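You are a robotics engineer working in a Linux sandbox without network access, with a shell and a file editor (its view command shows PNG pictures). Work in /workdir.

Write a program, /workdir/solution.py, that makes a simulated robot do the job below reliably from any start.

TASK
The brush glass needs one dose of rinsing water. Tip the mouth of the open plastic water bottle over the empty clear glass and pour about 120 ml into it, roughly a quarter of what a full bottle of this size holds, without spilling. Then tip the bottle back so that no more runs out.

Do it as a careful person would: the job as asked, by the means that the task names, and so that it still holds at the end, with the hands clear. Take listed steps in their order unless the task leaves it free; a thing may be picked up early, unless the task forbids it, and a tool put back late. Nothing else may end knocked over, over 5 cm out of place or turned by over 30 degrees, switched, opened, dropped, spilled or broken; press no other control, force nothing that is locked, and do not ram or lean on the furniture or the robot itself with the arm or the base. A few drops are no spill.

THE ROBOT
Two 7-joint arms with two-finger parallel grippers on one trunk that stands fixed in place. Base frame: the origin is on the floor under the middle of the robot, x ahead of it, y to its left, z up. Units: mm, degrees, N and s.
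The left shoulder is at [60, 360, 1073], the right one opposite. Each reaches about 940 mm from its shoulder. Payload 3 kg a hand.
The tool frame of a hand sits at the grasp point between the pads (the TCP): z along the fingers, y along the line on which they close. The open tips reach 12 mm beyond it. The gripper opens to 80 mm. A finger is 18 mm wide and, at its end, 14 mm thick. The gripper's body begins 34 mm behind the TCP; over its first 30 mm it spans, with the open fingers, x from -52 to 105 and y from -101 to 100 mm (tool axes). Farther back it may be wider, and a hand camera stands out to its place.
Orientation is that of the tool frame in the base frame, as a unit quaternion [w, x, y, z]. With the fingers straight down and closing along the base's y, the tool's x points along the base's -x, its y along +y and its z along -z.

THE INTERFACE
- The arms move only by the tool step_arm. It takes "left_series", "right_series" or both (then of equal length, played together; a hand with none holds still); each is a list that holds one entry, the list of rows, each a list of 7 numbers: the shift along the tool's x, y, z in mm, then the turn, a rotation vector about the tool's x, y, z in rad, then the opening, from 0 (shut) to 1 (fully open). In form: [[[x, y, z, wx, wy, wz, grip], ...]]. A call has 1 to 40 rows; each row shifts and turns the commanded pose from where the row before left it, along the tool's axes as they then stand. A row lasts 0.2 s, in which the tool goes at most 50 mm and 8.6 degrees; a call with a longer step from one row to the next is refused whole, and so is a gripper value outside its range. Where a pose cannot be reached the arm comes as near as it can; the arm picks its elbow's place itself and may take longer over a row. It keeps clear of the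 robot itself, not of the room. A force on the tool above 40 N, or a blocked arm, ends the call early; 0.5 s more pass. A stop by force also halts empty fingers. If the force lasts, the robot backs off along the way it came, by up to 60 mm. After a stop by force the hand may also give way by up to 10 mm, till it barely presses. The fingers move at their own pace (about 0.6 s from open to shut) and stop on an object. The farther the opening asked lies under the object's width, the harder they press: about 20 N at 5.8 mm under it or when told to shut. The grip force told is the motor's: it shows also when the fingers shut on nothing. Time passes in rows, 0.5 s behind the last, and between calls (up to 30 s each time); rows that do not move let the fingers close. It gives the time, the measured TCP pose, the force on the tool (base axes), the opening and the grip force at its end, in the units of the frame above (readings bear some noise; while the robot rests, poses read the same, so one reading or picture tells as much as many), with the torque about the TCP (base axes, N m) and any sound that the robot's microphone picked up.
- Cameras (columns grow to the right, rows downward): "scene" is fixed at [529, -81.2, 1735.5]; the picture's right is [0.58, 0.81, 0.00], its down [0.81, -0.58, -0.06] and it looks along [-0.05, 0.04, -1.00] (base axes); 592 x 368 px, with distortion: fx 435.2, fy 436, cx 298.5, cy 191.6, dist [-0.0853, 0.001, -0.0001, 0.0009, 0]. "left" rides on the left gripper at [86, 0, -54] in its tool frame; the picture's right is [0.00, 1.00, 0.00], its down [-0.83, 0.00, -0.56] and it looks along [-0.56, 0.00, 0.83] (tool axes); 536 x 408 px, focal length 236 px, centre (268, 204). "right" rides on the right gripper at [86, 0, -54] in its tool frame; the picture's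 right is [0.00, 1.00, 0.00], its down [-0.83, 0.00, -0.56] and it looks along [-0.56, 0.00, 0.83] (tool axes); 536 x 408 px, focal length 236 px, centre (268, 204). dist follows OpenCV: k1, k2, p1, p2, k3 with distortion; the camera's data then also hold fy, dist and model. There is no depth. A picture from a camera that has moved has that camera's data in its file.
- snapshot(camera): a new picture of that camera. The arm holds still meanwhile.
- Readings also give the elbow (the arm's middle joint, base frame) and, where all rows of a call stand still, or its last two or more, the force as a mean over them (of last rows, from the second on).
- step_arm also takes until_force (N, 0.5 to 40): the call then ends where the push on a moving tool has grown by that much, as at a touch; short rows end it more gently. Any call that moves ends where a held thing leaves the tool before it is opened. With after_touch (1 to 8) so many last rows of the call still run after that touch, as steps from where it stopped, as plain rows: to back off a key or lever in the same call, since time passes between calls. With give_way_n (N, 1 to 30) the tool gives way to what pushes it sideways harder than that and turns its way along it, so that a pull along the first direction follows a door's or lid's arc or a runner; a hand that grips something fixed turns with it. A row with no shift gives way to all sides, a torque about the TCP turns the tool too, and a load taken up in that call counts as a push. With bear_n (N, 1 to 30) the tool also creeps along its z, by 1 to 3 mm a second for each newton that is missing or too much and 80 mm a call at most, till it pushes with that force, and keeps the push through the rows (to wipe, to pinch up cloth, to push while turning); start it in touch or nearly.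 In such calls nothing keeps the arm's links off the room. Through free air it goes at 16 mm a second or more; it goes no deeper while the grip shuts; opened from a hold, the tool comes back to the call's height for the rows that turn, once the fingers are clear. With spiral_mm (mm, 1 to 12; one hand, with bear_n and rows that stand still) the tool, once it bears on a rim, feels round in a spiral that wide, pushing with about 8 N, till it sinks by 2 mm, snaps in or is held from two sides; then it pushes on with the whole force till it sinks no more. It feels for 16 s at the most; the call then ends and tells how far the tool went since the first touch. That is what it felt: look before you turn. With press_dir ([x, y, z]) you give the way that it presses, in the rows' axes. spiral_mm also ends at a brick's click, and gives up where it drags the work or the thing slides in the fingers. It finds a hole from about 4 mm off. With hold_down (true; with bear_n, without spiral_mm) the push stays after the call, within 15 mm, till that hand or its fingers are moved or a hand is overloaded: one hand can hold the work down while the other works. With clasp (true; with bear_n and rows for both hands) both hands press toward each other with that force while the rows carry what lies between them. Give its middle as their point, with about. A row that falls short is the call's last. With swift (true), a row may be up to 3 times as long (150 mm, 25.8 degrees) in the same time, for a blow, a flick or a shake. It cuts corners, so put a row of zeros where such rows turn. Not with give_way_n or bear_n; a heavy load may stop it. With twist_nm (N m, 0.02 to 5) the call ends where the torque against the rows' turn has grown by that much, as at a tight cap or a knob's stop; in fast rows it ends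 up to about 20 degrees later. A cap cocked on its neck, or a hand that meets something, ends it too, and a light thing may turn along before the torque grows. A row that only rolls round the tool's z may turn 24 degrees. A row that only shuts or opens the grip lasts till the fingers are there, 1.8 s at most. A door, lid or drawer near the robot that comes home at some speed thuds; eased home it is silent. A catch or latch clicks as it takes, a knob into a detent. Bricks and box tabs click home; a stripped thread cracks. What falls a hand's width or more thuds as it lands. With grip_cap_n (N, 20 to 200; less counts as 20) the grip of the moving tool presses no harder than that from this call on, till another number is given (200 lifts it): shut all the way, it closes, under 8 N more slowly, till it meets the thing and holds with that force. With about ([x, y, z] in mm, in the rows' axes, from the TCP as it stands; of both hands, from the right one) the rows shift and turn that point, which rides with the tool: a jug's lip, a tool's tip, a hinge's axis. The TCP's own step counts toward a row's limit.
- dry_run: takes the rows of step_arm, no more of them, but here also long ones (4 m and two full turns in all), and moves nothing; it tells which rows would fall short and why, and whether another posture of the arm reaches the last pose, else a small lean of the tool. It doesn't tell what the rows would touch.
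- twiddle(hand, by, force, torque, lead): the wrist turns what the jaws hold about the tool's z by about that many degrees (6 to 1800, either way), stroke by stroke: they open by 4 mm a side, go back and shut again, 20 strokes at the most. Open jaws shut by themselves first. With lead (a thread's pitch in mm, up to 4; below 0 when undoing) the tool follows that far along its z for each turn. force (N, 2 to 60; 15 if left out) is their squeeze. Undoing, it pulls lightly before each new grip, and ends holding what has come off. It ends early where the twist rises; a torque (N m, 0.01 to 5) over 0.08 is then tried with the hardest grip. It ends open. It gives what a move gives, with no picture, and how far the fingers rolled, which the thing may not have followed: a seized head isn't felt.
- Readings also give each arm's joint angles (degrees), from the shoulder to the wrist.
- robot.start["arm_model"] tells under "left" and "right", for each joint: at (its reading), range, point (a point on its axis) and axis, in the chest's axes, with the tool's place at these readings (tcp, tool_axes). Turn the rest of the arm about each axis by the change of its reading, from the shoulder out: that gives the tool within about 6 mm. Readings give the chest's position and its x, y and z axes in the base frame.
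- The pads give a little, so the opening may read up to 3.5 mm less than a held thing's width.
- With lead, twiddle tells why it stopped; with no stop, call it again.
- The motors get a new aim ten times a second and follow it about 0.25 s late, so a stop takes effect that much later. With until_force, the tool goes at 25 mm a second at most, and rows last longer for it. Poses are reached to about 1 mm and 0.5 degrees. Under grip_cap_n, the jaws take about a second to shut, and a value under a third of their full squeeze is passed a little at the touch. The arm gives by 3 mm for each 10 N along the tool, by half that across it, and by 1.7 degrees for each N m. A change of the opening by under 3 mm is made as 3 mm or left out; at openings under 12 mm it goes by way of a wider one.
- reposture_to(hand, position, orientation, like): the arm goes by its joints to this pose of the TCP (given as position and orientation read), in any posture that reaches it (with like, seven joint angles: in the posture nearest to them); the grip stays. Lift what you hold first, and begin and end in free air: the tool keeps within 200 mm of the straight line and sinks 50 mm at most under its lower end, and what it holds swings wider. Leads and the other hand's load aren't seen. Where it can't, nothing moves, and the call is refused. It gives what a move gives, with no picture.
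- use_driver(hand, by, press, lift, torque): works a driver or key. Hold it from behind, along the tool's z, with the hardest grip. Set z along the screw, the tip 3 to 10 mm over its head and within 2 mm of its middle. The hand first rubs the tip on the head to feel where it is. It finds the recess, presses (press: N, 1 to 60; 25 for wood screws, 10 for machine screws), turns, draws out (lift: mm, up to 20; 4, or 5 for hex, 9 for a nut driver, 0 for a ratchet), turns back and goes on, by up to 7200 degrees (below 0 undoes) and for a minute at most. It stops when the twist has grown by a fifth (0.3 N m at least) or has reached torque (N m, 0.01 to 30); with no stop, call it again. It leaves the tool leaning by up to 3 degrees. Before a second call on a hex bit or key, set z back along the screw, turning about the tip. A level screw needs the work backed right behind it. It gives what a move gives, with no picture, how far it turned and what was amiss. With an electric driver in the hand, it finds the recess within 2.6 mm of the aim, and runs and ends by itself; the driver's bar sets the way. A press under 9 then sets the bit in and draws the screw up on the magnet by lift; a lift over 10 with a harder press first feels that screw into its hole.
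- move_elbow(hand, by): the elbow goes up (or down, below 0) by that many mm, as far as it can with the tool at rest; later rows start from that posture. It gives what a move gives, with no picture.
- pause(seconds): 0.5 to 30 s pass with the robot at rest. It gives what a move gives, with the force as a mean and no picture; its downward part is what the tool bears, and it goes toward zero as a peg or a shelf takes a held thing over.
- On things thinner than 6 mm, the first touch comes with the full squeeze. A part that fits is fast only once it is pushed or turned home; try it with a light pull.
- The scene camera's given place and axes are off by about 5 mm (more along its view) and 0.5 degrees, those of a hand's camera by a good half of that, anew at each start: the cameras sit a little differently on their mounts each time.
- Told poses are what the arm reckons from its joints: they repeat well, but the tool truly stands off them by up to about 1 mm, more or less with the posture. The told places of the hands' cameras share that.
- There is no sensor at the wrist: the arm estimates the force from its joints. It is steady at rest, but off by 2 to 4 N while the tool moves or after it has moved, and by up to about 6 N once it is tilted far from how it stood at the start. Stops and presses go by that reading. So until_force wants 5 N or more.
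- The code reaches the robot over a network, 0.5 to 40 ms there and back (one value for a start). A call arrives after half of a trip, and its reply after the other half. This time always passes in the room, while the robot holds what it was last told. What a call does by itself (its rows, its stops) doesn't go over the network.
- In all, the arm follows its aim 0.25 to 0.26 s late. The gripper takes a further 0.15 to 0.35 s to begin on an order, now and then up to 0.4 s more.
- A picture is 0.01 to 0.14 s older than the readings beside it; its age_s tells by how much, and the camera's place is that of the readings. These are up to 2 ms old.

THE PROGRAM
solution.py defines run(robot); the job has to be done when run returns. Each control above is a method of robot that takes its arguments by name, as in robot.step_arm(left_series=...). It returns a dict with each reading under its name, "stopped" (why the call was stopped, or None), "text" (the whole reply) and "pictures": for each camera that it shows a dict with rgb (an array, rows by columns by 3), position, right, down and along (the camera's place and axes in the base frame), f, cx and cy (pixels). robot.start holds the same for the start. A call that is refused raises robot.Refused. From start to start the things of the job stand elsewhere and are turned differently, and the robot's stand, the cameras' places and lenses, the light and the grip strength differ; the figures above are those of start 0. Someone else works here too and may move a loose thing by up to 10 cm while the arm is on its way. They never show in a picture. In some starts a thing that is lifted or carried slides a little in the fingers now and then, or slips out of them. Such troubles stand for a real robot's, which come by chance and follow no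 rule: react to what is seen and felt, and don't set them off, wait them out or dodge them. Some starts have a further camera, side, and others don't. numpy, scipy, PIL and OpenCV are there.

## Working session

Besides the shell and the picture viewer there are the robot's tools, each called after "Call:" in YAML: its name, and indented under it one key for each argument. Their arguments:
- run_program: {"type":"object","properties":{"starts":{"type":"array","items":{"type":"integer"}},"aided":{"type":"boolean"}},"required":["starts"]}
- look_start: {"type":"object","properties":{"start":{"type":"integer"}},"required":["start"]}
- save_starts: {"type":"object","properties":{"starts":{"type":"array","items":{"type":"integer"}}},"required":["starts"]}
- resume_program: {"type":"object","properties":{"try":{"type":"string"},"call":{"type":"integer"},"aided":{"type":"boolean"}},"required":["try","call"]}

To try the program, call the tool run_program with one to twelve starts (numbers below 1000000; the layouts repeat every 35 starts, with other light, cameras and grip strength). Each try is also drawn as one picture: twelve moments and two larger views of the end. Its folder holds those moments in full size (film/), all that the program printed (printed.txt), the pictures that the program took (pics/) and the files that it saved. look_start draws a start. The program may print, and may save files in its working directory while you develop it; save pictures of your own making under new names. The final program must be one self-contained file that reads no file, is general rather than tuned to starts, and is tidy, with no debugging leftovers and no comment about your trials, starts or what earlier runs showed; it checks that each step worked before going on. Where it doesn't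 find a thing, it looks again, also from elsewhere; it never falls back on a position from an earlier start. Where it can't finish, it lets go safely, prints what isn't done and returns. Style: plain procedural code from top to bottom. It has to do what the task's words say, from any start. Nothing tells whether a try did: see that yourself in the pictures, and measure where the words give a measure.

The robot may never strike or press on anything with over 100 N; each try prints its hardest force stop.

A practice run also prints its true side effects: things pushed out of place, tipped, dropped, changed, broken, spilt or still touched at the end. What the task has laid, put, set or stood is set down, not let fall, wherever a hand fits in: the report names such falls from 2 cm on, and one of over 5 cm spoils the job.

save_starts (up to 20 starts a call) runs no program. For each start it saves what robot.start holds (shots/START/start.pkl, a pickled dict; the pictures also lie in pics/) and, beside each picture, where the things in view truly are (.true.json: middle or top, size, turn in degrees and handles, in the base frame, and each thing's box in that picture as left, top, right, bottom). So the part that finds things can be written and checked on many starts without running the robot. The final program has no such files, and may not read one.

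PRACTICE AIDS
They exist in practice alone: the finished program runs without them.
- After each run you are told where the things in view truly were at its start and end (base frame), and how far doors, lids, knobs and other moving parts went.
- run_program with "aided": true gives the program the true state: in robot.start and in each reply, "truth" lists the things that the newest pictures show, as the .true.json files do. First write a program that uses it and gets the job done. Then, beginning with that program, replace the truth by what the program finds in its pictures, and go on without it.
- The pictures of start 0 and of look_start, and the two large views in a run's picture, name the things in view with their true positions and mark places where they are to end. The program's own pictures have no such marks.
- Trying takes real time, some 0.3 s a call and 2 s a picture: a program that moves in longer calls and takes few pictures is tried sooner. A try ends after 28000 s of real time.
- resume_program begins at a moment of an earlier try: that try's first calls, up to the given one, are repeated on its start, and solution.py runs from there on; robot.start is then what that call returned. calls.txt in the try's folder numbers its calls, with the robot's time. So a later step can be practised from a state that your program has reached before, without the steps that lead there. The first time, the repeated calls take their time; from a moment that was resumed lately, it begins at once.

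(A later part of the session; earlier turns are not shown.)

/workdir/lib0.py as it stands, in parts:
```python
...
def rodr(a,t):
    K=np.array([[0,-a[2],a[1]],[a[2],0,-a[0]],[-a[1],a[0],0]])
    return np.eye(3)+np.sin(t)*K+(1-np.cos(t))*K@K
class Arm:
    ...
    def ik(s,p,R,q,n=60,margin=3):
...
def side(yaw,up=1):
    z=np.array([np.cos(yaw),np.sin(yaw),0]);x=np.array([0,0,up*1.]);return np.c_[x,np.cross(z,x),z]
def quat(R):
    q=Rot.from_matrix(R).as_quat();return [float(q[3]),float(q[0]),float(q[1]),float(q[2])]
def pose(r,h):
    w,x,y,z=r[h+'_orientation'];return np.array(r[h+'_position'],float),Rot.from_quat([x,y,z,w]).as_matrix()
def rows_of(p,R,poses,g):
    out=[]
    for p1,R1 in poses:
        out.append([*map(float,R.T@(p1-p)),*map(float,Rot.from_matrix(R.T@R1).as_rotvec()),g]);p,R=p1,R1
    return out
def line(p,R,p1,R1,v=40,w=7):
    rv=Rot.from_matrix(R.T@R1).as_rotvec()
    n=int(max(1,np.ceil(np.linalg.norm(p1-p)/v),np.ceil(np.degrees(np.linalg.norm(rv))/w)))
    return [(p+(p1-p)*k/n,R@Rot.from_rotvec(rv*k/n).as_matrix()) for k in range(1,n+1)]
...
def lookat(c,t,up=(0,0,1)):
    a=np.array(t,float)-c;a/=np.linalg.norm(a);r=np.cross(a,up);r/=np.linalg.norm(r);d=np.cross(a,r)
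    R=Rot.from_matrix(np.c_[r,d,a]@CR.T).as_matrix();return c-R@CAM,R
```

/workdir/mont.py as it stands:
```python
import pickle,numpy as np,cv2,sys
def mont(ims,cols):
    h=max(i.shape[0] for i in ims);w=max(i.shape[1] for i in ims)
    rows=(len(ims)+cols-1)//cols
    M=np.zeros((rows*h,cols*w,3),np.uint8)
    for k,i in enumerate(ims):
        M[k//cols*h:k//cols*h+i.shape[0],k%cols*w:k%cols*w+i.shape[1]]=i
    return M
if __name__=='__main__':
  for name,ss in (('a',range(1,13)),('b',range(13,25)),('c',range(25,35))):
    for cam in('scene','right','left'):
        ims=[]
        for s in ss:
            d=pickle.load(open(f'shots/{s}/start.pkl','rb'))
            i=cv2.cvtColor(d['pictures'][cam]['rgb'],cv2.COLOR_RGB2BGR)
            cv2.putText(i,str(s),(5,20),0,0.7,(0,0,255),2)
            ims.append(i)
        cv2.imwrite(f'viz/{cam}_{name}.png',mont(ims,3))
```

View /workdir/viz/f.png

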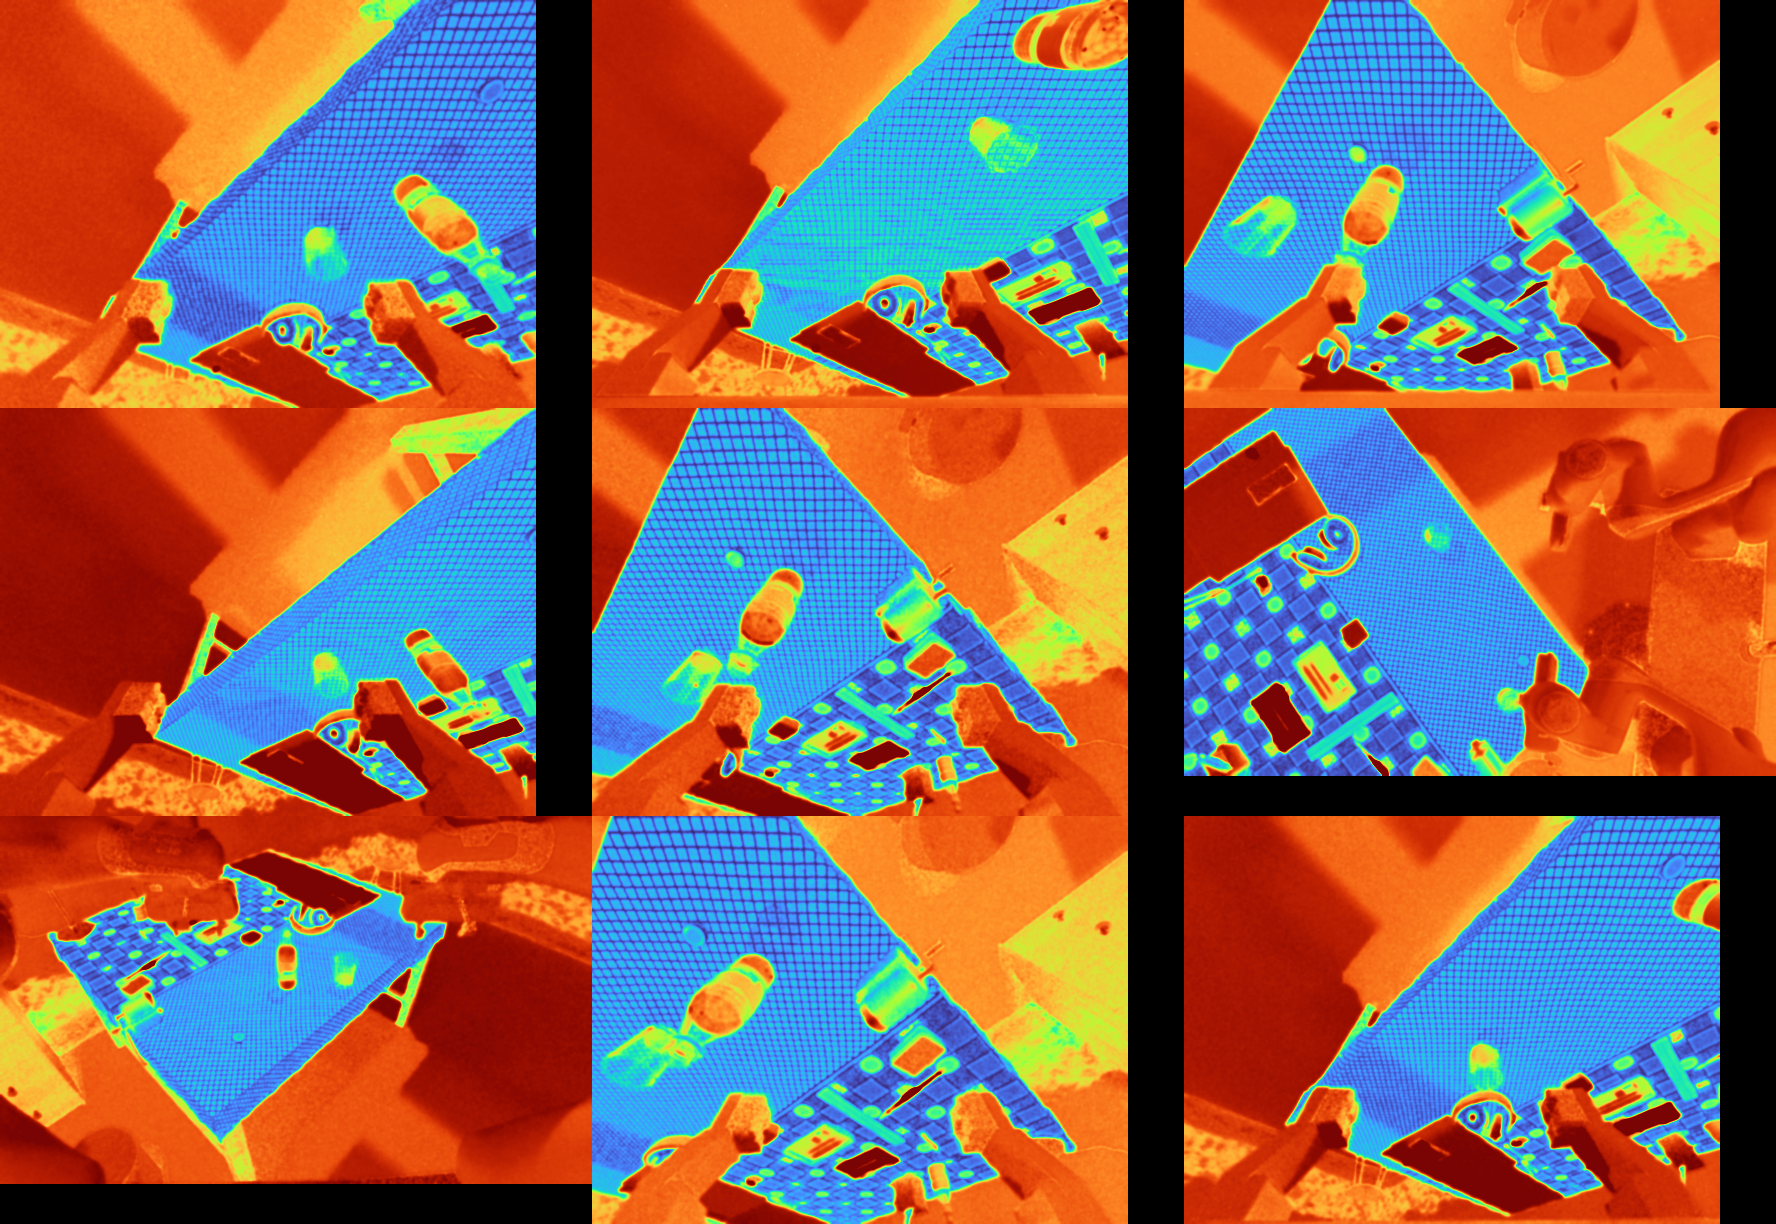

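```bash
cd /workdir; cat > vis0.py <<'E'
import numpy as np,cv2,json
def load(f):
    p=json.load(open(f.replace('.png','.json')));p={k:(np.array(v) if isinstance(v,list) else v) for k,v in p.items()}
    p['rgb']=cv2.imread(f)[...,::-1].copy();return p
def proj(p,X):
    d=X-p['position'];z=np.maximum(d@p['along'],1);x=d@p['right']/z;y=d@p['down']/z
    if 'dist' in p:
        k1,k2,p1,p2,k3=p['dist'];r=np.minimum(x*x+y*y,2);s=1+k1*r+k2*r*r
        x,y=x*s+2*p1*x*y+p2*(r+2*x*x),y*s+p1*(r+2*y*y)+2*p2*x*y
    return np.stack([p['f']*x+p['cx']-.5,p.get('fy',p['f'])*y+p['cy']-.5],-1)
def rect(p,c,h0,h1,w=50,k=4):
    v=np.r_[c[:2]-p['position'][:2],0];D=np.linalg.norm(v);v/=D;s=np.array([v[1],-v[0],0])
    a,h=np.meshgrid(np.arange(-w,w,1/k),np.arange(h1,h0,-1/k))
    X=np.r_[c[:2],760]+a[...,None]*s+h[...,None]*[0,0,1]
    uv=proj(p,X).astype(np.float32);im=cv2.remap(p['rgb'],uv[...,0],uv[...,1],cv2.INTER_CUBIC)[...,::-1].copy()
    im=np.clip(im*1.4,0,255).astype(np.uint8)
    for hh in range(int(np.ceil(h0/10))*10,int(h1),10):
        y=int((h1-hh)*k);cv2.line(im,(0,y),(12,y),(255,255,0),1);cv2.putText(im,str(hh),(14,y+4),0,.4,(255,255,0),1)
    for aa in range(-40,41,10):cv2.line(im,(int((aa+w)*k),0),(int((aa+w)*k),10),(255,255,0),1)
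    cv2.putText(im,'D%.0f h%.0f'%(D,p['position'][2]-760),(60,25),0,.5,(0,0,255),1)
    return im
E
python3 -c "
from vis0 import *
import pickle
B=np.array([701,39.]);ims=[rect(load('runs/003_start1/pics/%03d_right.png'%i),B,-10,225) for i in (5,7,9)]
ims.append(rect(load('runs/003_start1/pics/106_right.png'),np.array([698,45.]),-10,225))
ims.append(rect(load('shots/19/pics/000_side.png'),np.array([675,-122.]),-10,225))
cv2.imwrite('viz/r.png',np.hstack(ims))"
```

```text
(no output)
```

View /workdir/viz/r.png

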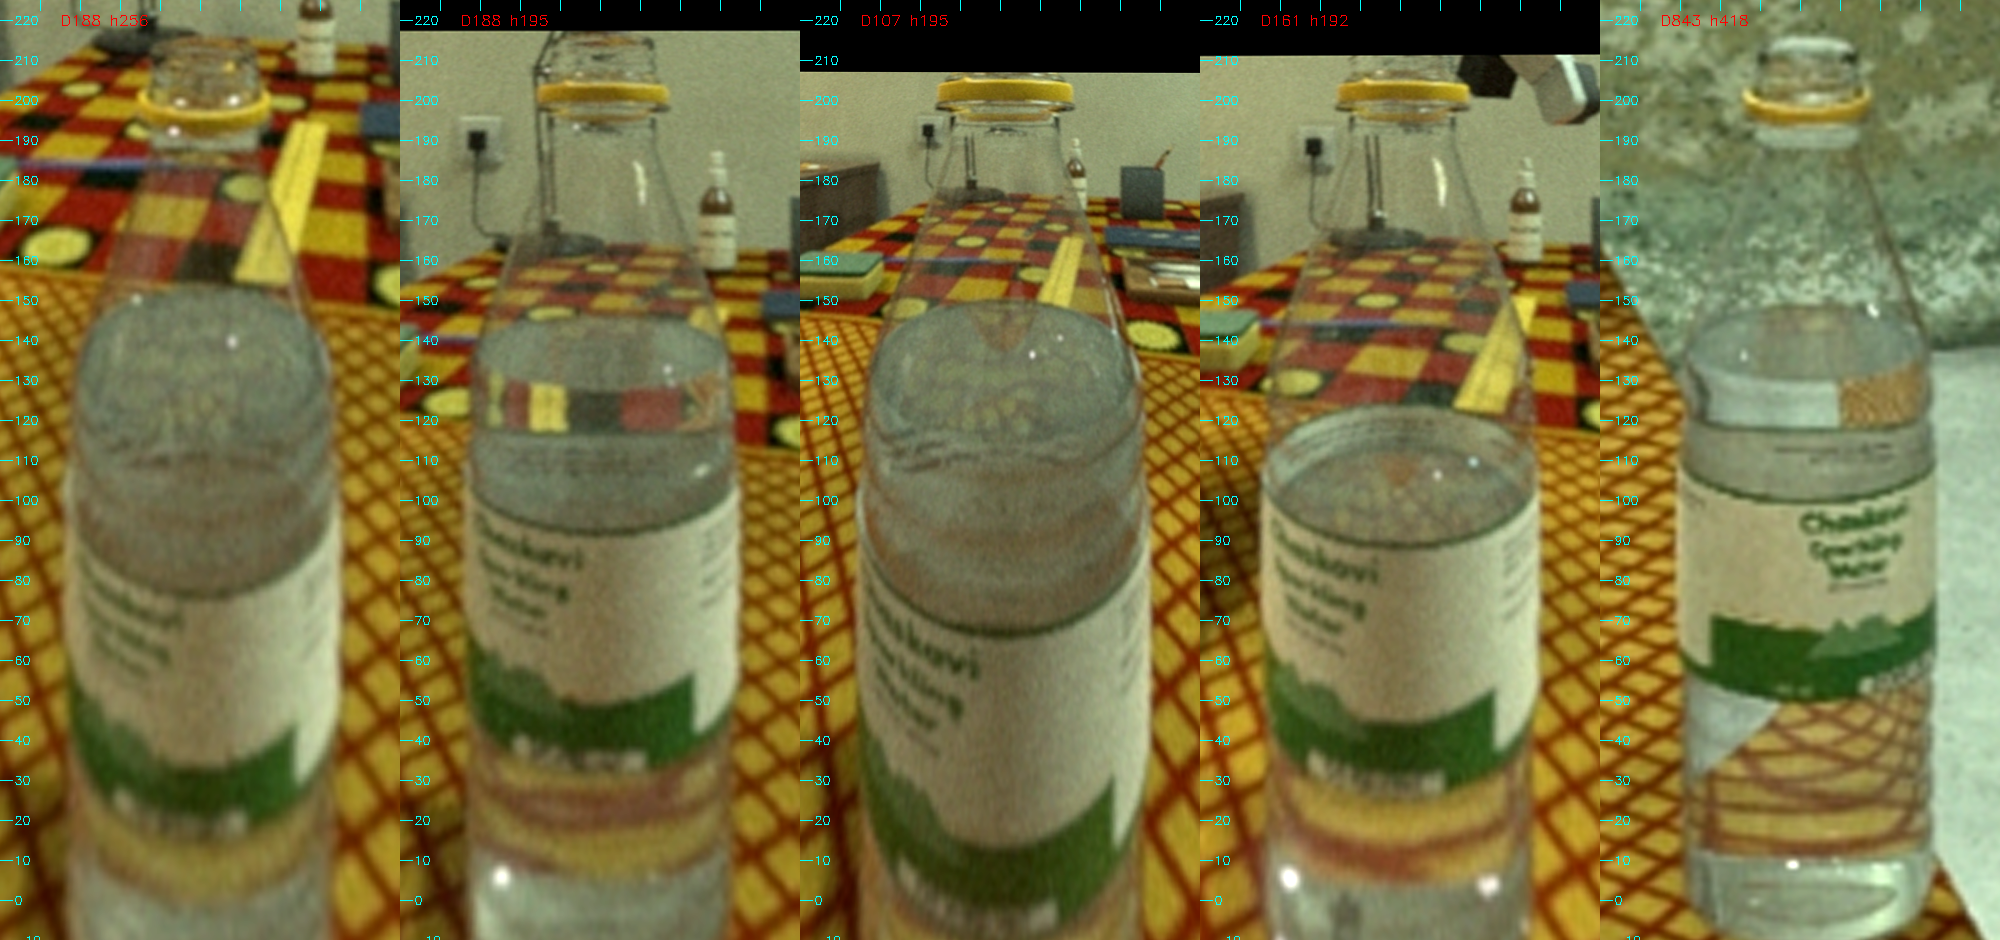

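```bash
cd /workdir; cat lib0.py > solution.py; cat >> solution.py <<'E'
def run(robot):
    np.set_printoptions(suppress=True,precision=1,linewidth=170)
    S={'r':robot.start}
    T={t['name']:t for t in robot.start['truth']}
    B=np.array(T['water bottle']['centre']);G=np.array(T['brush glass']['centre'])
    arm=Arm(robot.start,'right');larm=Arm(robot.start,'left')
    def go(h,p1,R1,g,v=40,w=7,**k):
        p,R=pose(S['r'],h);rows=rows_of(p,R,line(p,R,p1,R1,v,w),g)
        for i in range(0,len(rows),40):
            S['r']=r=robot.step_arm(**{h+'_series':[rows[i:i+40]]},**k)
        p,R=pose(r,h);print(h,r['stopped'],p,r[h+'_joint angles'],'   err',p-p1,np.degrees(Rot.from_matrix(R@R1.T).as_rotvec()))
        return r
    D=np.c_[[-1,0,0],[0,1,0],[0,0,-1.]]
    go('right',np.array([550,-200,1150.]),D,1)
    for c,t in(([520,250,1230],[550,-200,1230]),([820,100,1200],[550,-200,1230])):
        go('left',*lookat(np.array(c,float),t,up=(0,0,-1)),1);robot.snapshot(camera='left')
    go('left',np.array([500,350,1200.]),D,1)
    for yaw,back,h in((45,150,60),(45,150,130),(70,200,60)):
        R=side(np.radians(yaw));z=R[:,2]
        if back==150 and h==60 and yaw==45:
            pre=G-back*z;pre[2]=1060
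            q,e=arm.ik(pre,R,[0,50,35,100,125,50,0])
            S['r']=robot.reposture_to(hand='right',position=list(map(float,pre)),orientation=quat(R),like=list(map(float,q)))
    for yaw,back,h,pit in((45,200,120,-30),(45,130,105,-15),(45,130,150,0)):
        R=side(np.radians(yaw));z=R[:,2];R=R@rodr(np.array([0,1.,0]),np.radians(0))
        p=G-back*z;p[2]=760+h-(20 if back==200 else 0)
        go('right',p,R,1);robot.snapshot(camera='right')
    for yaw,back,h in((45,130,260),):
        R=side(np.radians(yaw));z=R[:,2]
        p=G-back*z;p[2]=760+h
        go('right',p,R,1)
        R=side(np.radians(60));z=R[:,2];p=B-150*z;p[2]=760+260;go('right',p,R,1)
        for h in (140,110):
            p[2]=760+h;go('right',p,R,1);robot.snapshot(camera='right')
E
python3 - <<'E'
import re
s=open('/workdir/solution.py').read()
print(len(s))
E
```

```text
4347
```

Call:
run_program:
  starts: [14]
  aided: true

```text
start 14: the program ran to its end; ended at 24 s after 19 calls; force stops 0; side effects: none; picture: runs/004_start14/film.png
truly, at the start (base frame, mm): water bottle middle [578.0, -42.0, 866.0], turned -60.0 degrees; brush glass middle [879.0, -153.0, 806.0], turned 119.0 degrees; shavings tray middle [602.0, 388.0, 783.0], turned -45.0 degrees; lid middle [523.0, 99.0, 766.0], turned -45.0 degrees; sharpener crank middle [539.0, 451.0, 811.0], turned to 0.0 degrees (shut 0.0, open 360.0)
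truly, at the end (base frame, mm): water bottle middle [578.0, -42.0, 866.0], turned -60.0 degrees; brush glass middle [879.0, -153.0, 806.0], turned 119.0 degrees; lid middle [523.0, 99.0, 766.0], turned -45.0 degrees; sharpener crank middle [539.0, 451.0, 811.0], turned to 0.0 degrees (shut 0.0, open 360.0); shavings tray middle [602.0, 388.0, 783.0], turned -45.0 degrees
truly, parts that move: sharpener crank turns from 0 (shut) to 360 (open) degrees: 0 at the start, 0 to 0 on the way, 0 at the end; plain ear cup turns from 0 (shut) to 95 (open) degrees: 0 at the start, 0 to 0 on the way, 0 at the end; eraser case lid turns from 0 (shut) to 120 (open) degrees: -0 at the start, -0 to -0 on the way, -0 at the end; keyed ear cup turns from 0 (shut) to 95 (open) degrees: 0 at the start, 0 to 0 on the way, 0 at the end
right None [ 549.7 -200.  1149.7] [6.2, -8.2, 11.3, 116.1, 1.5, 72.1, 17.0]    err [-0.3  0.  -0.3] [-0.2  0.1 -0.1]
left None [ 526.2  156.9 1270.7] [17.1, -18.9, -8.6, 121.8, 54.9, 71.8, -93.7]    err [ 0.  -0.3 -0.1] [ 0.3 -0.2 -0.1]
left None [ 698.9   65.3 1253. ] [10.1, 50.1, -4.7, 29.6, 64.3, 114.5, -92.0]    err [-61.1  32.    5.4] [ 1.1 -0.4 12.1]
left None [ 500.5  351.1 1199.6] [11.5, -22.0, -8.7, 122.5, -3.1, 79.3, 3.8]    err [ 0.5  1.1 -0.4] [-0.2 -0.1 -0.2]
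right None [ 737.2 -293.4  860.6] [-29.4, 45.7, 24.7, 111.0, 115.8, 62.5, 14.1]    err [-0.4  1.   0.6] [ 0.1 -0.1  0.1]
right None [ 786.8 -245.6  864.6] [-23.2, 50.9, 25.9, 100.3, 118.2, 56.5, 16.0]    err [-0.3 -0.7 -0.4] [-0.   0.   0.2]
right None [ 787.4 -244.9  910.1] [-24.1, 45.0, 27.4, 103.1, 118.9, 54.6, 18.7]    err [0.3 0.  0.1] [0.  0.  0.1]
right None [ 787.  -245.1 1019.5] [-25.8, 31.6, 30.4, 107.1, 119.6, 49.9, 27.8]    err [-0.1 -0.2 -0.5] [-0.   0.4 -0.6]
right None [ 502.9 -173.6 1018.2] [-30.0, -6.7, 34.9, 157.1, 122.8, 77.3, 25.8]    err [-0.1 -1.7 -1.8] [ 0.   0.  -0.1]
right None [ 502.5 -170.4  900.3] [-33.2, 22.4, 34.1, 150.2, 116.8, 74.5, 3.6]    err [-0.5  1.5  0.3] [ 0.1 -0.6  0.3]
right None [ 503.5 -172.4  869.9] [-32.0, 28.6, 31.6, 147.6, 115.1, 73.5, 0.6]    err [ 0.5 -0.5 -0.1] [-0.1  0.2  0.3]
```

```bash
cd /workdir; ls runs/004*/pics | grep png | tr '\n' ' '; python3 -c "
from vis0 import *
import glob
from mont import mont
L=sorted(glob.glob('runs/004*/pics/*left.png'))[1:];Rr=sorted(glob.glob('runs/004*/pics/*right.png'))[1:]
ims=[]
for f in L:
    p=load(f);v=p['along'].copy()
    # plane through the right tool axis
    s=np.array([1.,0,0]) if abs(v[1])>abs(v[0]) else np.array([0,1.,0])
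    a,h=np.meshgrid(np.arange(-150,150,.5),np.arange(270,-30,-.5))
    X=np.array([550,-200,1150.])+a[...,None]*s+h[...,None]*[0,0,1]
    uv=proj(p,X).astype(np.float32);im=cv2.remap(p['rgb'],uv[...,0],uv[...,1],cv2.INTER_CUBIC)[...,::-1].copy()
    for k in range(-150,151,50):cv2.line(im,(300+2*k,0),(300+2*k,600),(0,0,255),1)
    for k in range(0,271,50):cv2.line(im,(0,540-2*k),(600,540-2*k),(0,0,255),1)
    ims.append(im)
G=np.array([879,-153.])
a=np.hstack(ims);b=np.hstack([rect(load(f),G,-20,130) for f in Rr[:3]])
cv2.imwrite('viz/r.png',np.vstack([a,b]))
"
```

```text
000_left.png 000_right.png 000_scene.png 000_side.png 003_left.png 006_left.png 011_right.png 013_right.png 015_right.png 020_right.png 022_right.png 
```

View /workdir/viz/r.png

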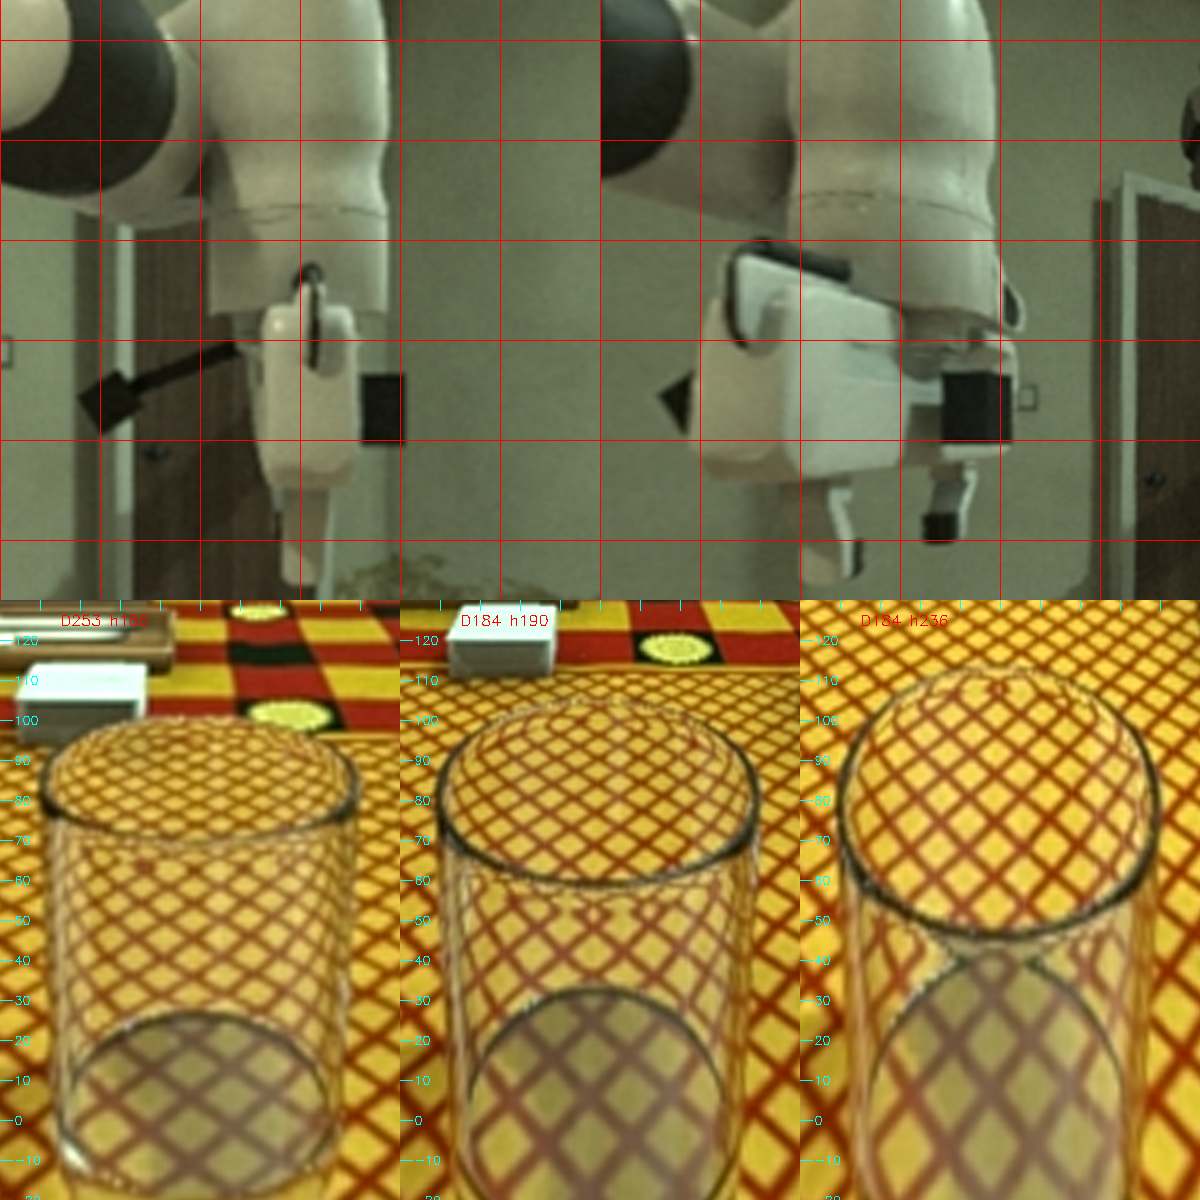

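```bash
cd /workdir; mkdir -p src; cat > src/a_head.py <<'E'
"""Pour one dose of water from the open bottle into the brush glass.

The right hand takes the bottle from the side and tips it over the glass. The
tilt is worked out from the bottle's shape and its fill; the left hand's camera
watches the level in the glass and corrects it. Lengths are in mm, angles in
degrees and volumes in ml, all in the base frame unless noted.
"""
import cv2
import numpy as np
from scipy.spatial.transform import Rotation

DOSE = 120.0
TABLE_Z = 760.0
UP = np.array([0.0, 0.0, 1.0])

# Shapes, as (height, radius) from the foot up.
BOTTLE_OUTSIDE = np.array([(0, 29), (6, 32), (128, 32), (142, 30), (190, 14), (213, 13)], float)
BOTTLE_INSIDE = np.array([(1, 28), (6, 31.4), (128, 31.4), (142, 29.4), (190, 13), (195, 11), (213, 11)])
BOTTLE_HEIGHT, MOUTH_RADIUS = 213.0, 11.0
RING_HEIGHT, RING_RADIUS = 200.0, 16.3
GLASS_OUTSIDE = np.array([(0, 34.0), (90, 39.0)])
GLASS_INSIDE = np.array([(9, 31.5), (90, 36.5)])
GLASS_HEIGHT, GLASS_RADIUS = 92.0, 40.0

GRIP_HEIGHT = 116.0     # of the TCP over the bottle's foot
GRIP_SHORT = 4.0        # the TCP stays this far before the bottle's axis, which keeps the palm off it
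GRIP_FORCE = 40.0
LOOK_BACK, NEAR_BACK, LOOK_RISE = 140.0, 55.0, 50.0
SAFE_Z = TABLE_Z + 320.0

# The hand camera in the tool frame: its place, and its right, down and along axes as columns.
CAMERA_PLACE = np.array([86.0, 0.0, -54.0])
CAMERA_AXES = np.array([[0, 1, 0], [-0.8275, 0, -0.5615], [-0.5615, 0, 0.8275]]).T

# Boxes round the hand in the tool frame: fingers, body, connector, camera and wrist.
HAND_BOXES = [((-12, -62, -34), (12, 62, 12)), ((-30, -102, -105), (30, 102, -34)),
              ((-53, -22, -86), (0, 22, -46)), ((30, -18, -100), (108, 18, -34)),
              ((-50, -50, -270), (50, 50, -105)), ((-35, -88, -145), (35, 0, -105))]
HAND_POINTS = np.vstack([np.stack(np.meshgrid(*[np.linspace(a, b, int((b - a) / 22) + 2)
                                                for a, b in zip(*box)]), -1).reshape(-1, 3)
                         for box in HAND_BOXES])


class Unfinished(Exception):
    """The job can't go on; the text says what isn't done."""


E
cat > src/b_geom.py <<'E'
# ---------------------------------------------------------------- geometry

def heading(angle):
    return np.array([np.cos(np.radians(angle)), np.sin(np.radians(angle)), 0.0])


def bearing(vector):
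    return np.degrees(np.arctan2(vector[1], vector[0]))


def turn(axis, angle):
    cross = np.array([[0, -axis[2], axis[1]], [axis[2], 0, -axis[0]], [-axis[1], axis[0], 0]])
    return np.eye(3) + np.sin(np.radians(angle)) * cross + (1 - np.cos(np.radians(angle))) * cross @ cross


def rotation_vector(matrix):
    return Rotation.from_matrix(matrix).as_rotvec()


def on_table(xy, height=0.0):
    return np.array([xy[0], xy[1], TABLE_Z + height])


def level_hand(yaw):
    """Tool axes with level fingers that point along yaw, the camera on top."""
    return np.column_stack([UP, heading(yaw - 90), heading(yaw)])


def camera_pose(place, yaw, dip):
    """Tool pose that puts the camera at place, under the hand, looking along yaw and down by dip."""
    along = heading(yaw) * np.cos(np.radians(dip)) - UP * np.sin(np.radians(dip))
    right = heading(yaw + 90)
    axes = np.column_stack([right, np.cross(along, right), along]) @ CAMERA_AXES.T
    axes = Rotation.from_matrix(axes).as_matrix()
    return place - axes @ CAMERA_PLACE, axes


def between(poses, stride, swing):
    """Poses along straight lines through the given ones, at most stride mm and swing degrees apart."""
    steps = []
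    for (p0, r0), (p1, r1) in zip(poses, poses[1:]):
        twist = rotation_vector(r0.T @ r1)
        count = int(max(np.linalg.norm(p1 - p0) / stride, np.degrees(np.linalg.norm(twist)) / swing)) + 1
        for part in np.arange(1, count + 1) / count:
            steps.append((p0 + (p1 - p0) * part, r0 @ Rotation.from_rotvec(twist * part).as_matrix()))
    return steps


def bottle_volume(level):
    """What the upright bottle holds when filled to level."""
    heights = np.linspace(BOTTLE_INSIDE[0, 0], level, 200)
    return np.pi * np.mean(np.interp(heights, *BOTTLE_INSIDE.T) ** 2) * (level - heights[0]) / 1000


def glass_volume(level):
    heights = np.linspace(GLASS_INSIDE[0, 0], level, 50)
    return np.pi * np.mean(np.interp(heights, *GLASS_INSIDE.T) ** 2) * (level - heights[0]) / 1000


def tilt_that_keeps(volume):
    """The tilt at which the bottle keeps just this volume under its lip."""
    tilts = np.arange(30.0, 101.0)
    heights = np.arange(BOTTLE_INSIDE[0, 0] + 0.5, BOTTLE_HEIGHT)
    radii = np.interp(heights, *BOTTLE_INSIDE.T)
    shore = MOUTH_RADIUS - (BOTTLE_HEIGHT - heights) / np.tan(np.radians(tilts))[:, None]
    angle = np.arccos(np.clip(shore / radii, -1, 1))
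    kept = (radii ** 2 * (angle - np.sin(angle) * np.cos(angle))).sum(1) / 1000
    return float(np.interp(volume, kept[::-1], tilts[::-1]))


# ---------------------------------------------------------------- planning

def arm_at(arm, angles):
    """TCP, tool axes, and each joint's point and axis at these joint angles."""
    rot, shift, points, axes = np.eye(3), np.zeros(3), [], []
    for point, axis, change in zip(arm["point"], arm["axis"], angles - arm["at"]):
        points.append(rot @ point + shift)
        axes.append(rot @ axis)
        step = turn(axis, change)
        shift = shift + rot @ (point - step @ point)
        rot = rot @ step
    return rot @ arm["tcp"] + shift, rot @ arm["tool_axes"].T, np.array(points), np.array(axes)


def solve_arm(arm, pose, angles):
    """Joint angles near the given ones that reach pose, or None."""
    for _ in range(40):
        tcp, rot, points, axes = arm_at(arm, angles)
        error = np.r_[(pose[0] - tcp) / 300, rotation_vector(pose[1] @ rot.T)]
        if np.linalg.norm(error) < 2e-3:
            return angles
        jacobian = np.vstack([np.cross(axes, tcp - points).T / 300, axes.T])
        change = np.degrees(jacobian.T @ np.linalg.solve(jacobian @ jacobian.T + 1e-3 * np.eye(6), error))
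        angles = np.clip(angles + change * min(1, 25 / np.abs(change).max()), *arm["range"].T)
    return None


def joint_room(arm, poses, angles):
    """Least distance of a joint from its stop, or of the elbow from stretched, along the poses."""
    room = np.inf
    for pose in poses:
        angles = solve_arm(arm, pose, angles)
        if angles is None:
            return -np.inf
        room = min(room, (angles - arm["range"][:, 0]).min(), (arm["range"][:, 1] - angles).min(), angles[3] - 30)
    return room


def clearance(points, poses, glass):
    """Least distance of points that ride with the tool from the glass and the table."""
    placed = np.vstack([points @ rot.T + tcp for tcp, rot in poses])
    aside = np.linalg.norm(placed[:, :2] - glass, axis=1) - GLASS_RADIUS
    above = placed[:, 2] - TABLE_Z - GLASS_HEIGHT
    return min(np.maximum(aside, above).min(), placed[:, 2].min() - TABLE_Z)


def bottle_points(foot):
    """The held bottle's surface in the tool frame, with its foot at this point of that frame."""
    heights, angles = np.meshgrid(np.linspace(0, BOTTLE_HEIGHT, 15), np.radians(np.arange(0, 360, 30)))
    radii = np.interp(heights, *BOTTLE_OUTSIDE.T)
    return foot + np.stack([heights, radii * np.cos(angles), radii * np.sin(angles)], -1).reshape(-1, 3)


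def grip_pose(bottle, yaw, back=0.0, rise=0.0):
    return on_table(bottle, GRIP_HEIGHT + rise) - heading(yaw) * (GRIP_SHORT + back), level_hand(yaw)


def approach_poses(bottle, yaw):
    """From high over the table down to the grip."""
    return [grip_pose(bottle, yaw, LOOK_BACK, SAFE_Z - TABLE_Z - GRIP_HEIGHT),
            grip_pose(bottle, yaw, LOOK_BACK, LOOK_RISE), grip_pose(bottle, yaw, NEAR_BACK, LOOK_RISE),
            grip_pose(bottle, yaw, NEAR_BACK), grip_pose(bottle, yaw)]


def pour_pose(glass, pour, foot, tilt):
    """Tool pose with the bottle tipped by tilt toward pour["toward"]; from 60 on its lip is over the glass.

    The hand is skewed against the tilt's axis, so it comes from above once the bottle lies over.
    """
    forward = heading(pour["toward"])
    rot = turn(np.cross(UP, forward), tilt) @ level_hand(pour["toward"] + 90 - pour["skew"])
    neck = BOTTLE_HEIGHT + foot[0]
    lean = np.radians(max(tilt, 60))
    lip_ahead = neck * np.sin(lean) + MOUTH_RADIUS * np.cos(lean)
    lip_above = neck * np.cos(lean) - MOUTH_RADIUS * np.sin(lean)
    held = on_table(glass, GLASS_HEIGHT + 24 - lip_above) - forward * (lip_ahead + 8)
    tcp = held - rot @ [0, foot[1], foot[2]]
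    lowest = (np.vstack([HAND_POINTS, bottle_points(foot)]) @ rot[2]).min()
    tcp[2] = max(tcp[2], TABLE_Z + np.interp(tilt, [0, 60], [pour["lift"], 18]) - lowest)
    return tcp, rot


def carry_poses(start, glass, pour, foot):
    """From the lifted pose start to upright beside the glass, by way of a point behind the glass."""
    tcp, rot = pour_pose(glass, pour, foot, 0)
    return [start, (tcp - heading(pour["toward"]) * pour["detour"], rot), (tcp, rot)]


def plan_pour(arm, angles, grip, glass, foot):
    """The way to the glass and the direction of the pour with the most room, and that room."""
    points = np.vstack([HAND_POINTS, bottle_points(foot)])
    usual = max(-15.0, bearing(glass - arm["point"][0, :2]) - 22)
    best = None, -np.inf
    for lift, detour in ((24, 0), (24, 60), (44, 0), (44, 60)):
        for change, skew in ((0, 25), (-10, 25), (15, 25), (0, 40), (-25, 25)):
            pour = {"toward": usual + change, "skew": skew, "lift": lift, "detour": detour}
            lifted = grip[0] + UP * lift, grip[1]
            way = between(carry_poses(lifted, glass, pour, foot), 30, 10)
            way += [pour_pose(glass, pour, foot, tilt) for tilt in (15, 30, 45, 60, 75, 90)]
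            room = clearance(points, way, glass)
            if room > best[1]:
                room = min(room, joint_room(arm, way[::2] + way[-1:], angles))
            if room > best[1]:
                best = pour, room
            if room >= 11:
                return best
    return best


def plan_grip(arm, bottle, glass):
    """The fingers' yaw and the arm's posture over the bottle that leave the most room for the whole job."""
    foot = np.array([-GRIP_HEIGHT, 0, GRIP_SHORT])
    outward = bearing(bottle - arm["point"][0, :2])
    choices = []
    for change in (30, 40, 20, 50, 10, 60, 0, 75, -10):
        way = approach_poses(bottle, outward + change)
        gap = clearance(HAND_POINTS, between(way, 25, 10), glass)
        for swivel in (35, 20, 55, 75):
            seed = np.array([outward - swivel, 35 + swivel / 2, swivel, 100, 125, 50, 0])
            at_grip = solve_arm(arm, way[-1], seed)
            if at_grip is not None and at_grip[4] > 0:
                room = min(joint_room(arm, way[::-1], at_grip), gap)
                choices.append((min(room, 22) - 0.01 * len(choices), outward + change, way, at_grip))
    best = None, 3
    for room, yaw, way, at_grip in sorted(choices, key=lambda choice: -choice[0])[:8]:
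        if room <= best[1]:
            break
        pour, pour_room = plan_pour(arm, at_grip, way[-1], glass, foot)
        if min(room, pour_room) > best[1]:
            posture = at_grip
            for pose in way[::-1]:
                posture = solve_arm(arm, pose, posture)
            best = {"yaw": yaw, "posture": posture, "pour": pour}, min(room, pour_room)
        if best[1] >= 11:
            break
    return best[0]


def plan_watch(arm, angles, glass, toward):
    """Poses of the left hand from which its camera sees the glass past the bottle: high, then low."""
    for distance in range(260, 620, 30):
        for yaw in (min(toward - 45, -50), toward - 55, toward - 38):
            foot = on_table(glass) - heading(yaw) * distance
            poses = [camera_pose(foot + UP * 370, yaw, 30), camera_pose(foot + UP * (45 + 0.55 * distance), yaw, 15)]
            if joint_room(arm, poses, angles) > 10:
                return poses
    return None


E
cat > t_plan.py <<'E'
import pickle,json,glob,time,sys
exec(open('src/a_head.py').read()+open('src/b_geom.py').read())
def arm_of(d,h):
    arm={k:np.array(v,float) for k,v in d['arm_model'][h].items()};arm['point']+=d['chest position'];arm['tcp']+=d['chest position'];arm['axis']/=np.linalg.norm(arm['axis'],axis=1)[:,None];return arm
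def truth(s):
    T={}
    for f in glob.glob(f'shots/{s}/pics/*.true.json'):
        for t in json.load(open(f))['things']:T[t['name']]=np.array(t['centre'][:2])
    return T['water bottle'],T['brush glass']
if __name__=='__main__':
  np.set_printoptions(suppress=True,precision=0,linewidth=170)
  print([ (l,round(bottle_volume(l)),round(tilt_that_keeps(bottle_volume(l)),1),round(tilt_that_keeps(bottle_volume(l)-120),1)) for l in (110,120,130,137,150,165,180,213)])
  for s in range(35):
    d=pickle.load(open(f'shots/{s}/start.pkl','rb'));a=arm_of(d,'right');l=arm_of(d,'left');B,G=truth(s)
    t=time.time();P=plan_grip(a,B,G);t=time.time()-t
    if P is None:print(s,None);continue
    way=approach_poses(B,P['yaw']);q=P['posture'];r1=joint_room(a,way,q)
    for p in way:q=solve_arm(a,p,q)
    foot=np.array([-GRIP_HEIGHT,0,4.]);qg=q;pour,r2=plan_pour(a,q,way[-1],G,foot)
    for p in between(carry_poses(way[-1],G,pour,foot),30,10)+[pour_pose(G,pour,foot,x) for x in (30,60,85)]:q=solve_arm(a,p,q)
    W=plan_watch(l,l['at'],G,pour['toward']);c=W[1][0]+W[1][1]@CAMERA_PLACE
    print(s,'%.1fs yaw %.0f gap %.0f room %.0f %.0f'%(t,P['yaw'],clearance(HAND_POINTS,between(way,20,10),G),r1,r2),[round(x) for x in pour.values()],qg,q,'watch',round(np.linalg.norm(c[:2]-G)),round(bearing(G-c[:2])))
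E
python3 t_plan.py
```

```text
[(110, 336, 81.3, 86.5), (120, 367, 79.8, 85.2), (130, 398, 78.1, 83.9), (137, 418, 76.7, 83.0), (150, 452, 73.3, 81.5), (165, 479, 68.6, 80.2), (180, 496, 63.3, 79.3), (213, 512, 30.0, 78.5)]
0 2.4s yaw 96 gap 24 room 41 9 [-24, 25, 24, 0] [-20.  40.  35. 126.  85.  69.  20.] [-42.  60.  70. 118. 131.   5.  64.] watch 260 -69
1 2.2s yaw 62 gap 44 room 38 9 [-30, 25, 24, 0] [-16.  61.  48.  97. 117.  40.   4.] [-31.  83.  75.  77. 146. -18.  35.] watch 260 -75
2 None
3 0.5s yaw 35 gap 23 room 5 9 [-36, 25, 24, 0] [ -7.  62.  37.  84. 152.  41. -12.] [-43.  79.  77.  93. 121. -12.  63.] watch 260 -74
4 None
5 None
6 2.8s yaw 89 gap 63 room 31 5 [-35, 25, 24, 60] [10. 68. 45. 80. 94. 41. 26.] [-32.  88.  81.  68. 136. -23.  39.] watch 320 -73
7 2.0s yaw 78 gap 19 room 32 9 [-18, 25, 24, 0] [-14.  45.  40. 120. 110.  56.   9.] [-28.  74.  73.  99. 134.  -7.  54.] watch 260 -63
8 None
9 1.3s yaw 64 gap 19 room 27 9 [-20, 25, 24, 0] [ -0.  60.  46.  96. 135.  41.  -8.] [-37.  69.  72. 109. 144.  -2.  44.] watch 260 -65
10 2.3s yaw 64 gap 24 room 38 9 [-26, 25, 24, 0] [-14.  61.  48.  98. 117.  40.   4.] [-28.  82.  74.  80. 148. -16.  33.] watch 260 -71
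11 None
12 2.3s yaw 76 gap 31 room 36 9 [-16, 25, 24, 0] [  0.  63.  48.  92. 115.  38.   6.] [-18.  82.  74.  79. 148. -17.  33.] watch 260 -61
13 None
14 None
15 None
16 1.4s yaw 57 gap 24 room 25 9 [-27, 25, 24, 0] [ -2.  57.  39.  96. 137.  44.  -4.] [-39.  69.  72. 105. 127.  -3.  64.] watch 260 -72
17 None
18 1.0s yaw 43 gap 9 room 28 9 [-36, 25, 24, 0] [-18.  64.  46.  88. 132.  38.  -6.] [-41.  80.  74.  84. 145. -15.  37.] watch 290 -74
19 None
20 None
21 None
22 2.5s yaw 88 gap 63 room 30 9 [-37, 25, 24, 0] [ -1.  54.  51. 117. 121.  46.  -4.] [-45.  77.  75.  94. 129. -11.  56.] watch 290 -75
23 None
24 None
25 1.1s yaw 45 gap 15 room 18 9 [-32, 25, 24, 0] [-34.  50.  50. 124. 138.  53. -15.] [-46.  72.  71. 105. 149.  -4.  38.] watch 260 -77
26 2.1s yaw 105 gap 44 room 29 7 [-20, 25, 44, 60] [-18.  50.  54. 131.  89.  51.  12.] [-53.  66.  73. 131. 158.   5.  27.] watch 260 -65
27 2.5s yaw 76 gap 56 room 33 9 [-21, 25, 24, 0] [  4.  66.  47.  86. 113.  37.   9.] [-23.  82.  74.  80. 147. -16.  35.] watch 260 -66
28 2.7s yaw 77 gap 63 room 39 9 [-35, 25, 24, 0] [ -1.  60.  48. 100. 117.  41.   3.] [-40.  81.  76.  86. 133. -15.  48.] watch 260 -73
29 None
30 0.5s yaw 52 gap 22 room 5 9 [-20, 25, 24, 0] [  2.  57.  42.  99. 153.  47. -17.] [-36.  65.  71. 113. 133.   1.  60.] watch 260 -65
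31 2.5s yaw 71 gap 63 room 36 8 [-40, 25, 24, 60] [-17.  63.  48.  95.  98.  42.  18.] [-41.  86.  78.  74. 142. -21.  35.] watch 410 -78
32 None
33 3.4s yaw 84 gap 63 room 22 9 [-40, 25, 24, 0] [-28.  52.  56. 129. 104.  47.   2.] [-45.  80.  73.  85. 147. -14.  36.] watch 350 -78
34 None
```

```bash
cd /workdir; cat > t_plan2.py <<'E'
from t_plan import *
np.set_printoptions(suppress=True,precision=0,linewidth=170)
d=pickle.load(open(f'shots/1/start.pkl','rb'));a=arm_of(d,'right')
foot=np.array([-GRIP_HEIGHT,0,4.])
for G in([825,-124],[962,-214],[892,-422],[742,48],[849,27],[583,-95]):
    G=np.array(G,float);out=bearing(G-a['point'][0,:2]);print(G,round(out))
    for tw in(-45,-30,-15,0):
      line=''
      for sk in(0,15,25):
        pour=dict(toward=out+tw-10,skew=sk,lift=24,detour=0)
        way=[pour_pose(G,pour,foot,t) for t in range(0,91,10)]
        best=(-99,)
        for sw in(5,20,35,55):
            q=solve_arm(a,way[0],np.array([out-sw,35+sw/2,sw,100,125,50,0]))
            if q is None:continue
            r=joint_room(a,way,q)
            if r>best[0]:
                q0=q
                for p in way:q=solve_arm(a,p,q)
                best=(r,q0,q)
        line+=' | sk%d %3.0f %s cl %.0f'%(sk,best[0],best[-1][2:] if len(best)>1 else '',clearance(np.vstack([HAND_POINTS,bottle_points(foot)]),way,G))
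      print('   ',round(out+tw-10),line)
E
python3 t_plan2.py
```

```text
[ 825. -124.] 17
    -38  | sk0  29 [ 52. 100. 119.  38.  90.] cl -2 | sk15  14 [ 73.  91. 122.   2.  71.] cl 4 | sk25 -99  cl 7
    -23  | sk0   8 [ 50. 101.  92.  43. 111.] cl -2 | sk15 -99  cl 4 | sk25 -99  cl 7
    -8  | sk0 -99  cl -2 | sk15 -99  cl 4 | sk25 -99  cl 7
    7  | sk0 -99  cl -2 | sk15 -99  cl 4 | sk25 -99  cl 7
[ 962. -214.] 9
    -46  | sk0  11 [ 52.  68. 101.  29. 108.] cl -2 | sk15 -99  cl 4 | sk25 -99  cl 7
    -31  | sk0 -99  cl -2 | sk15 -99  cl 4 | sk25 -99  cl 7
    -16  | sk0 -99  cl -2 | sk15 -99  cl 4 | sk25 -99  cl 7
    -1  | sk0 -99  cl -2 | sk15 -99  cl 4 | sk25 -99  cl 7
[ 892. -422.] -4
    -59  | sk0  26 [ 62.  91. 109.  27.  89.] cl -2 | sk15  16 [ 76.  83. 106.  -2.  83.] cl 4 | sk25 -99  cl 7
    -44  | sk0   4 [ 47.  93.  90.  44. 115.] cl -2 | sk15 -99  cl 4 | sk25 -99  cl 7
    -29  | sk0 -99  cl -2 | sk15 -99  cl 4 | sk25 -99  cl 7
    -14  | sk0 -99  cl -2 | sk15 -99  cl 4 | sk25 -99  cl 7
[742.  48.] 31
    -24  | sk0  30 [ 52. 102. 120.  39.  89.] cl -2 | sk15  14 [ 72.  92. 124.   3.  70.] cl 4 | sk25 -99  cl 7
    -9  | sk0   9 [ 50. 102.  92.  43. 110.] cl -2 | sk15 -99  cl 4 | sk25 -99  cl 7
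    6  | sk0 -99  cl -2 | sk15 -99  cl 4 | sk25 -99  cl 7
    21  | sk0 -99  cl -2 | sk15 -99  cl 4 | sk25 -99  cl 7
[849.  27.] 26
    -29  | sk0  20 [ 57.  79. 105.  28.  99.] cl -2 | sk15   7 [ 64.  77.  89.   6. 112.] cl 4 | sk25 -99  cl 7
    -14  | sk0 -99  cl -2 | sk15 -99  cl 4 | sk25 -99  cl 7
    1  | sk0 -99  cl -2 | sk15 -99  cl 4 | sk25 -99  cl 7
    16  | sk0 -99  cl -2 | sk15 -99  cl 4 | sk25 -99  cl 7
[583. -95.] 27
    -28  | sk0  31 [ 68. 140. 123.  36.  61.] cl -2 | sk15  11 [ 69. 140. 138.  31.  69.] cl 4 | sk25 -99  cl 7
    -13  | sk0  28 [ 60. 141.  99.  49.  91.] cl -2 | sk15  28 [ 76. 140.  99.  16.  91.] cl 4 | sk25  21 [ 78. 127. 142.  -9.  42.] cl 7
    2  | sk0  13 [ 19. 137.  90.  81. 106.] cl -2 | sk15   7 [ 23. 140.  89.  66. 112.] cl 4 | sk25   1 [  9. 141.  89.  60. 118.] cl 7
    17  | sk0   8 [ -3. 126.  78.  96. 111.] cl -2 | sk15   4 [ -2. 131.  75.  82. 115.] cl 4 | sk25 -99  cl 7
```

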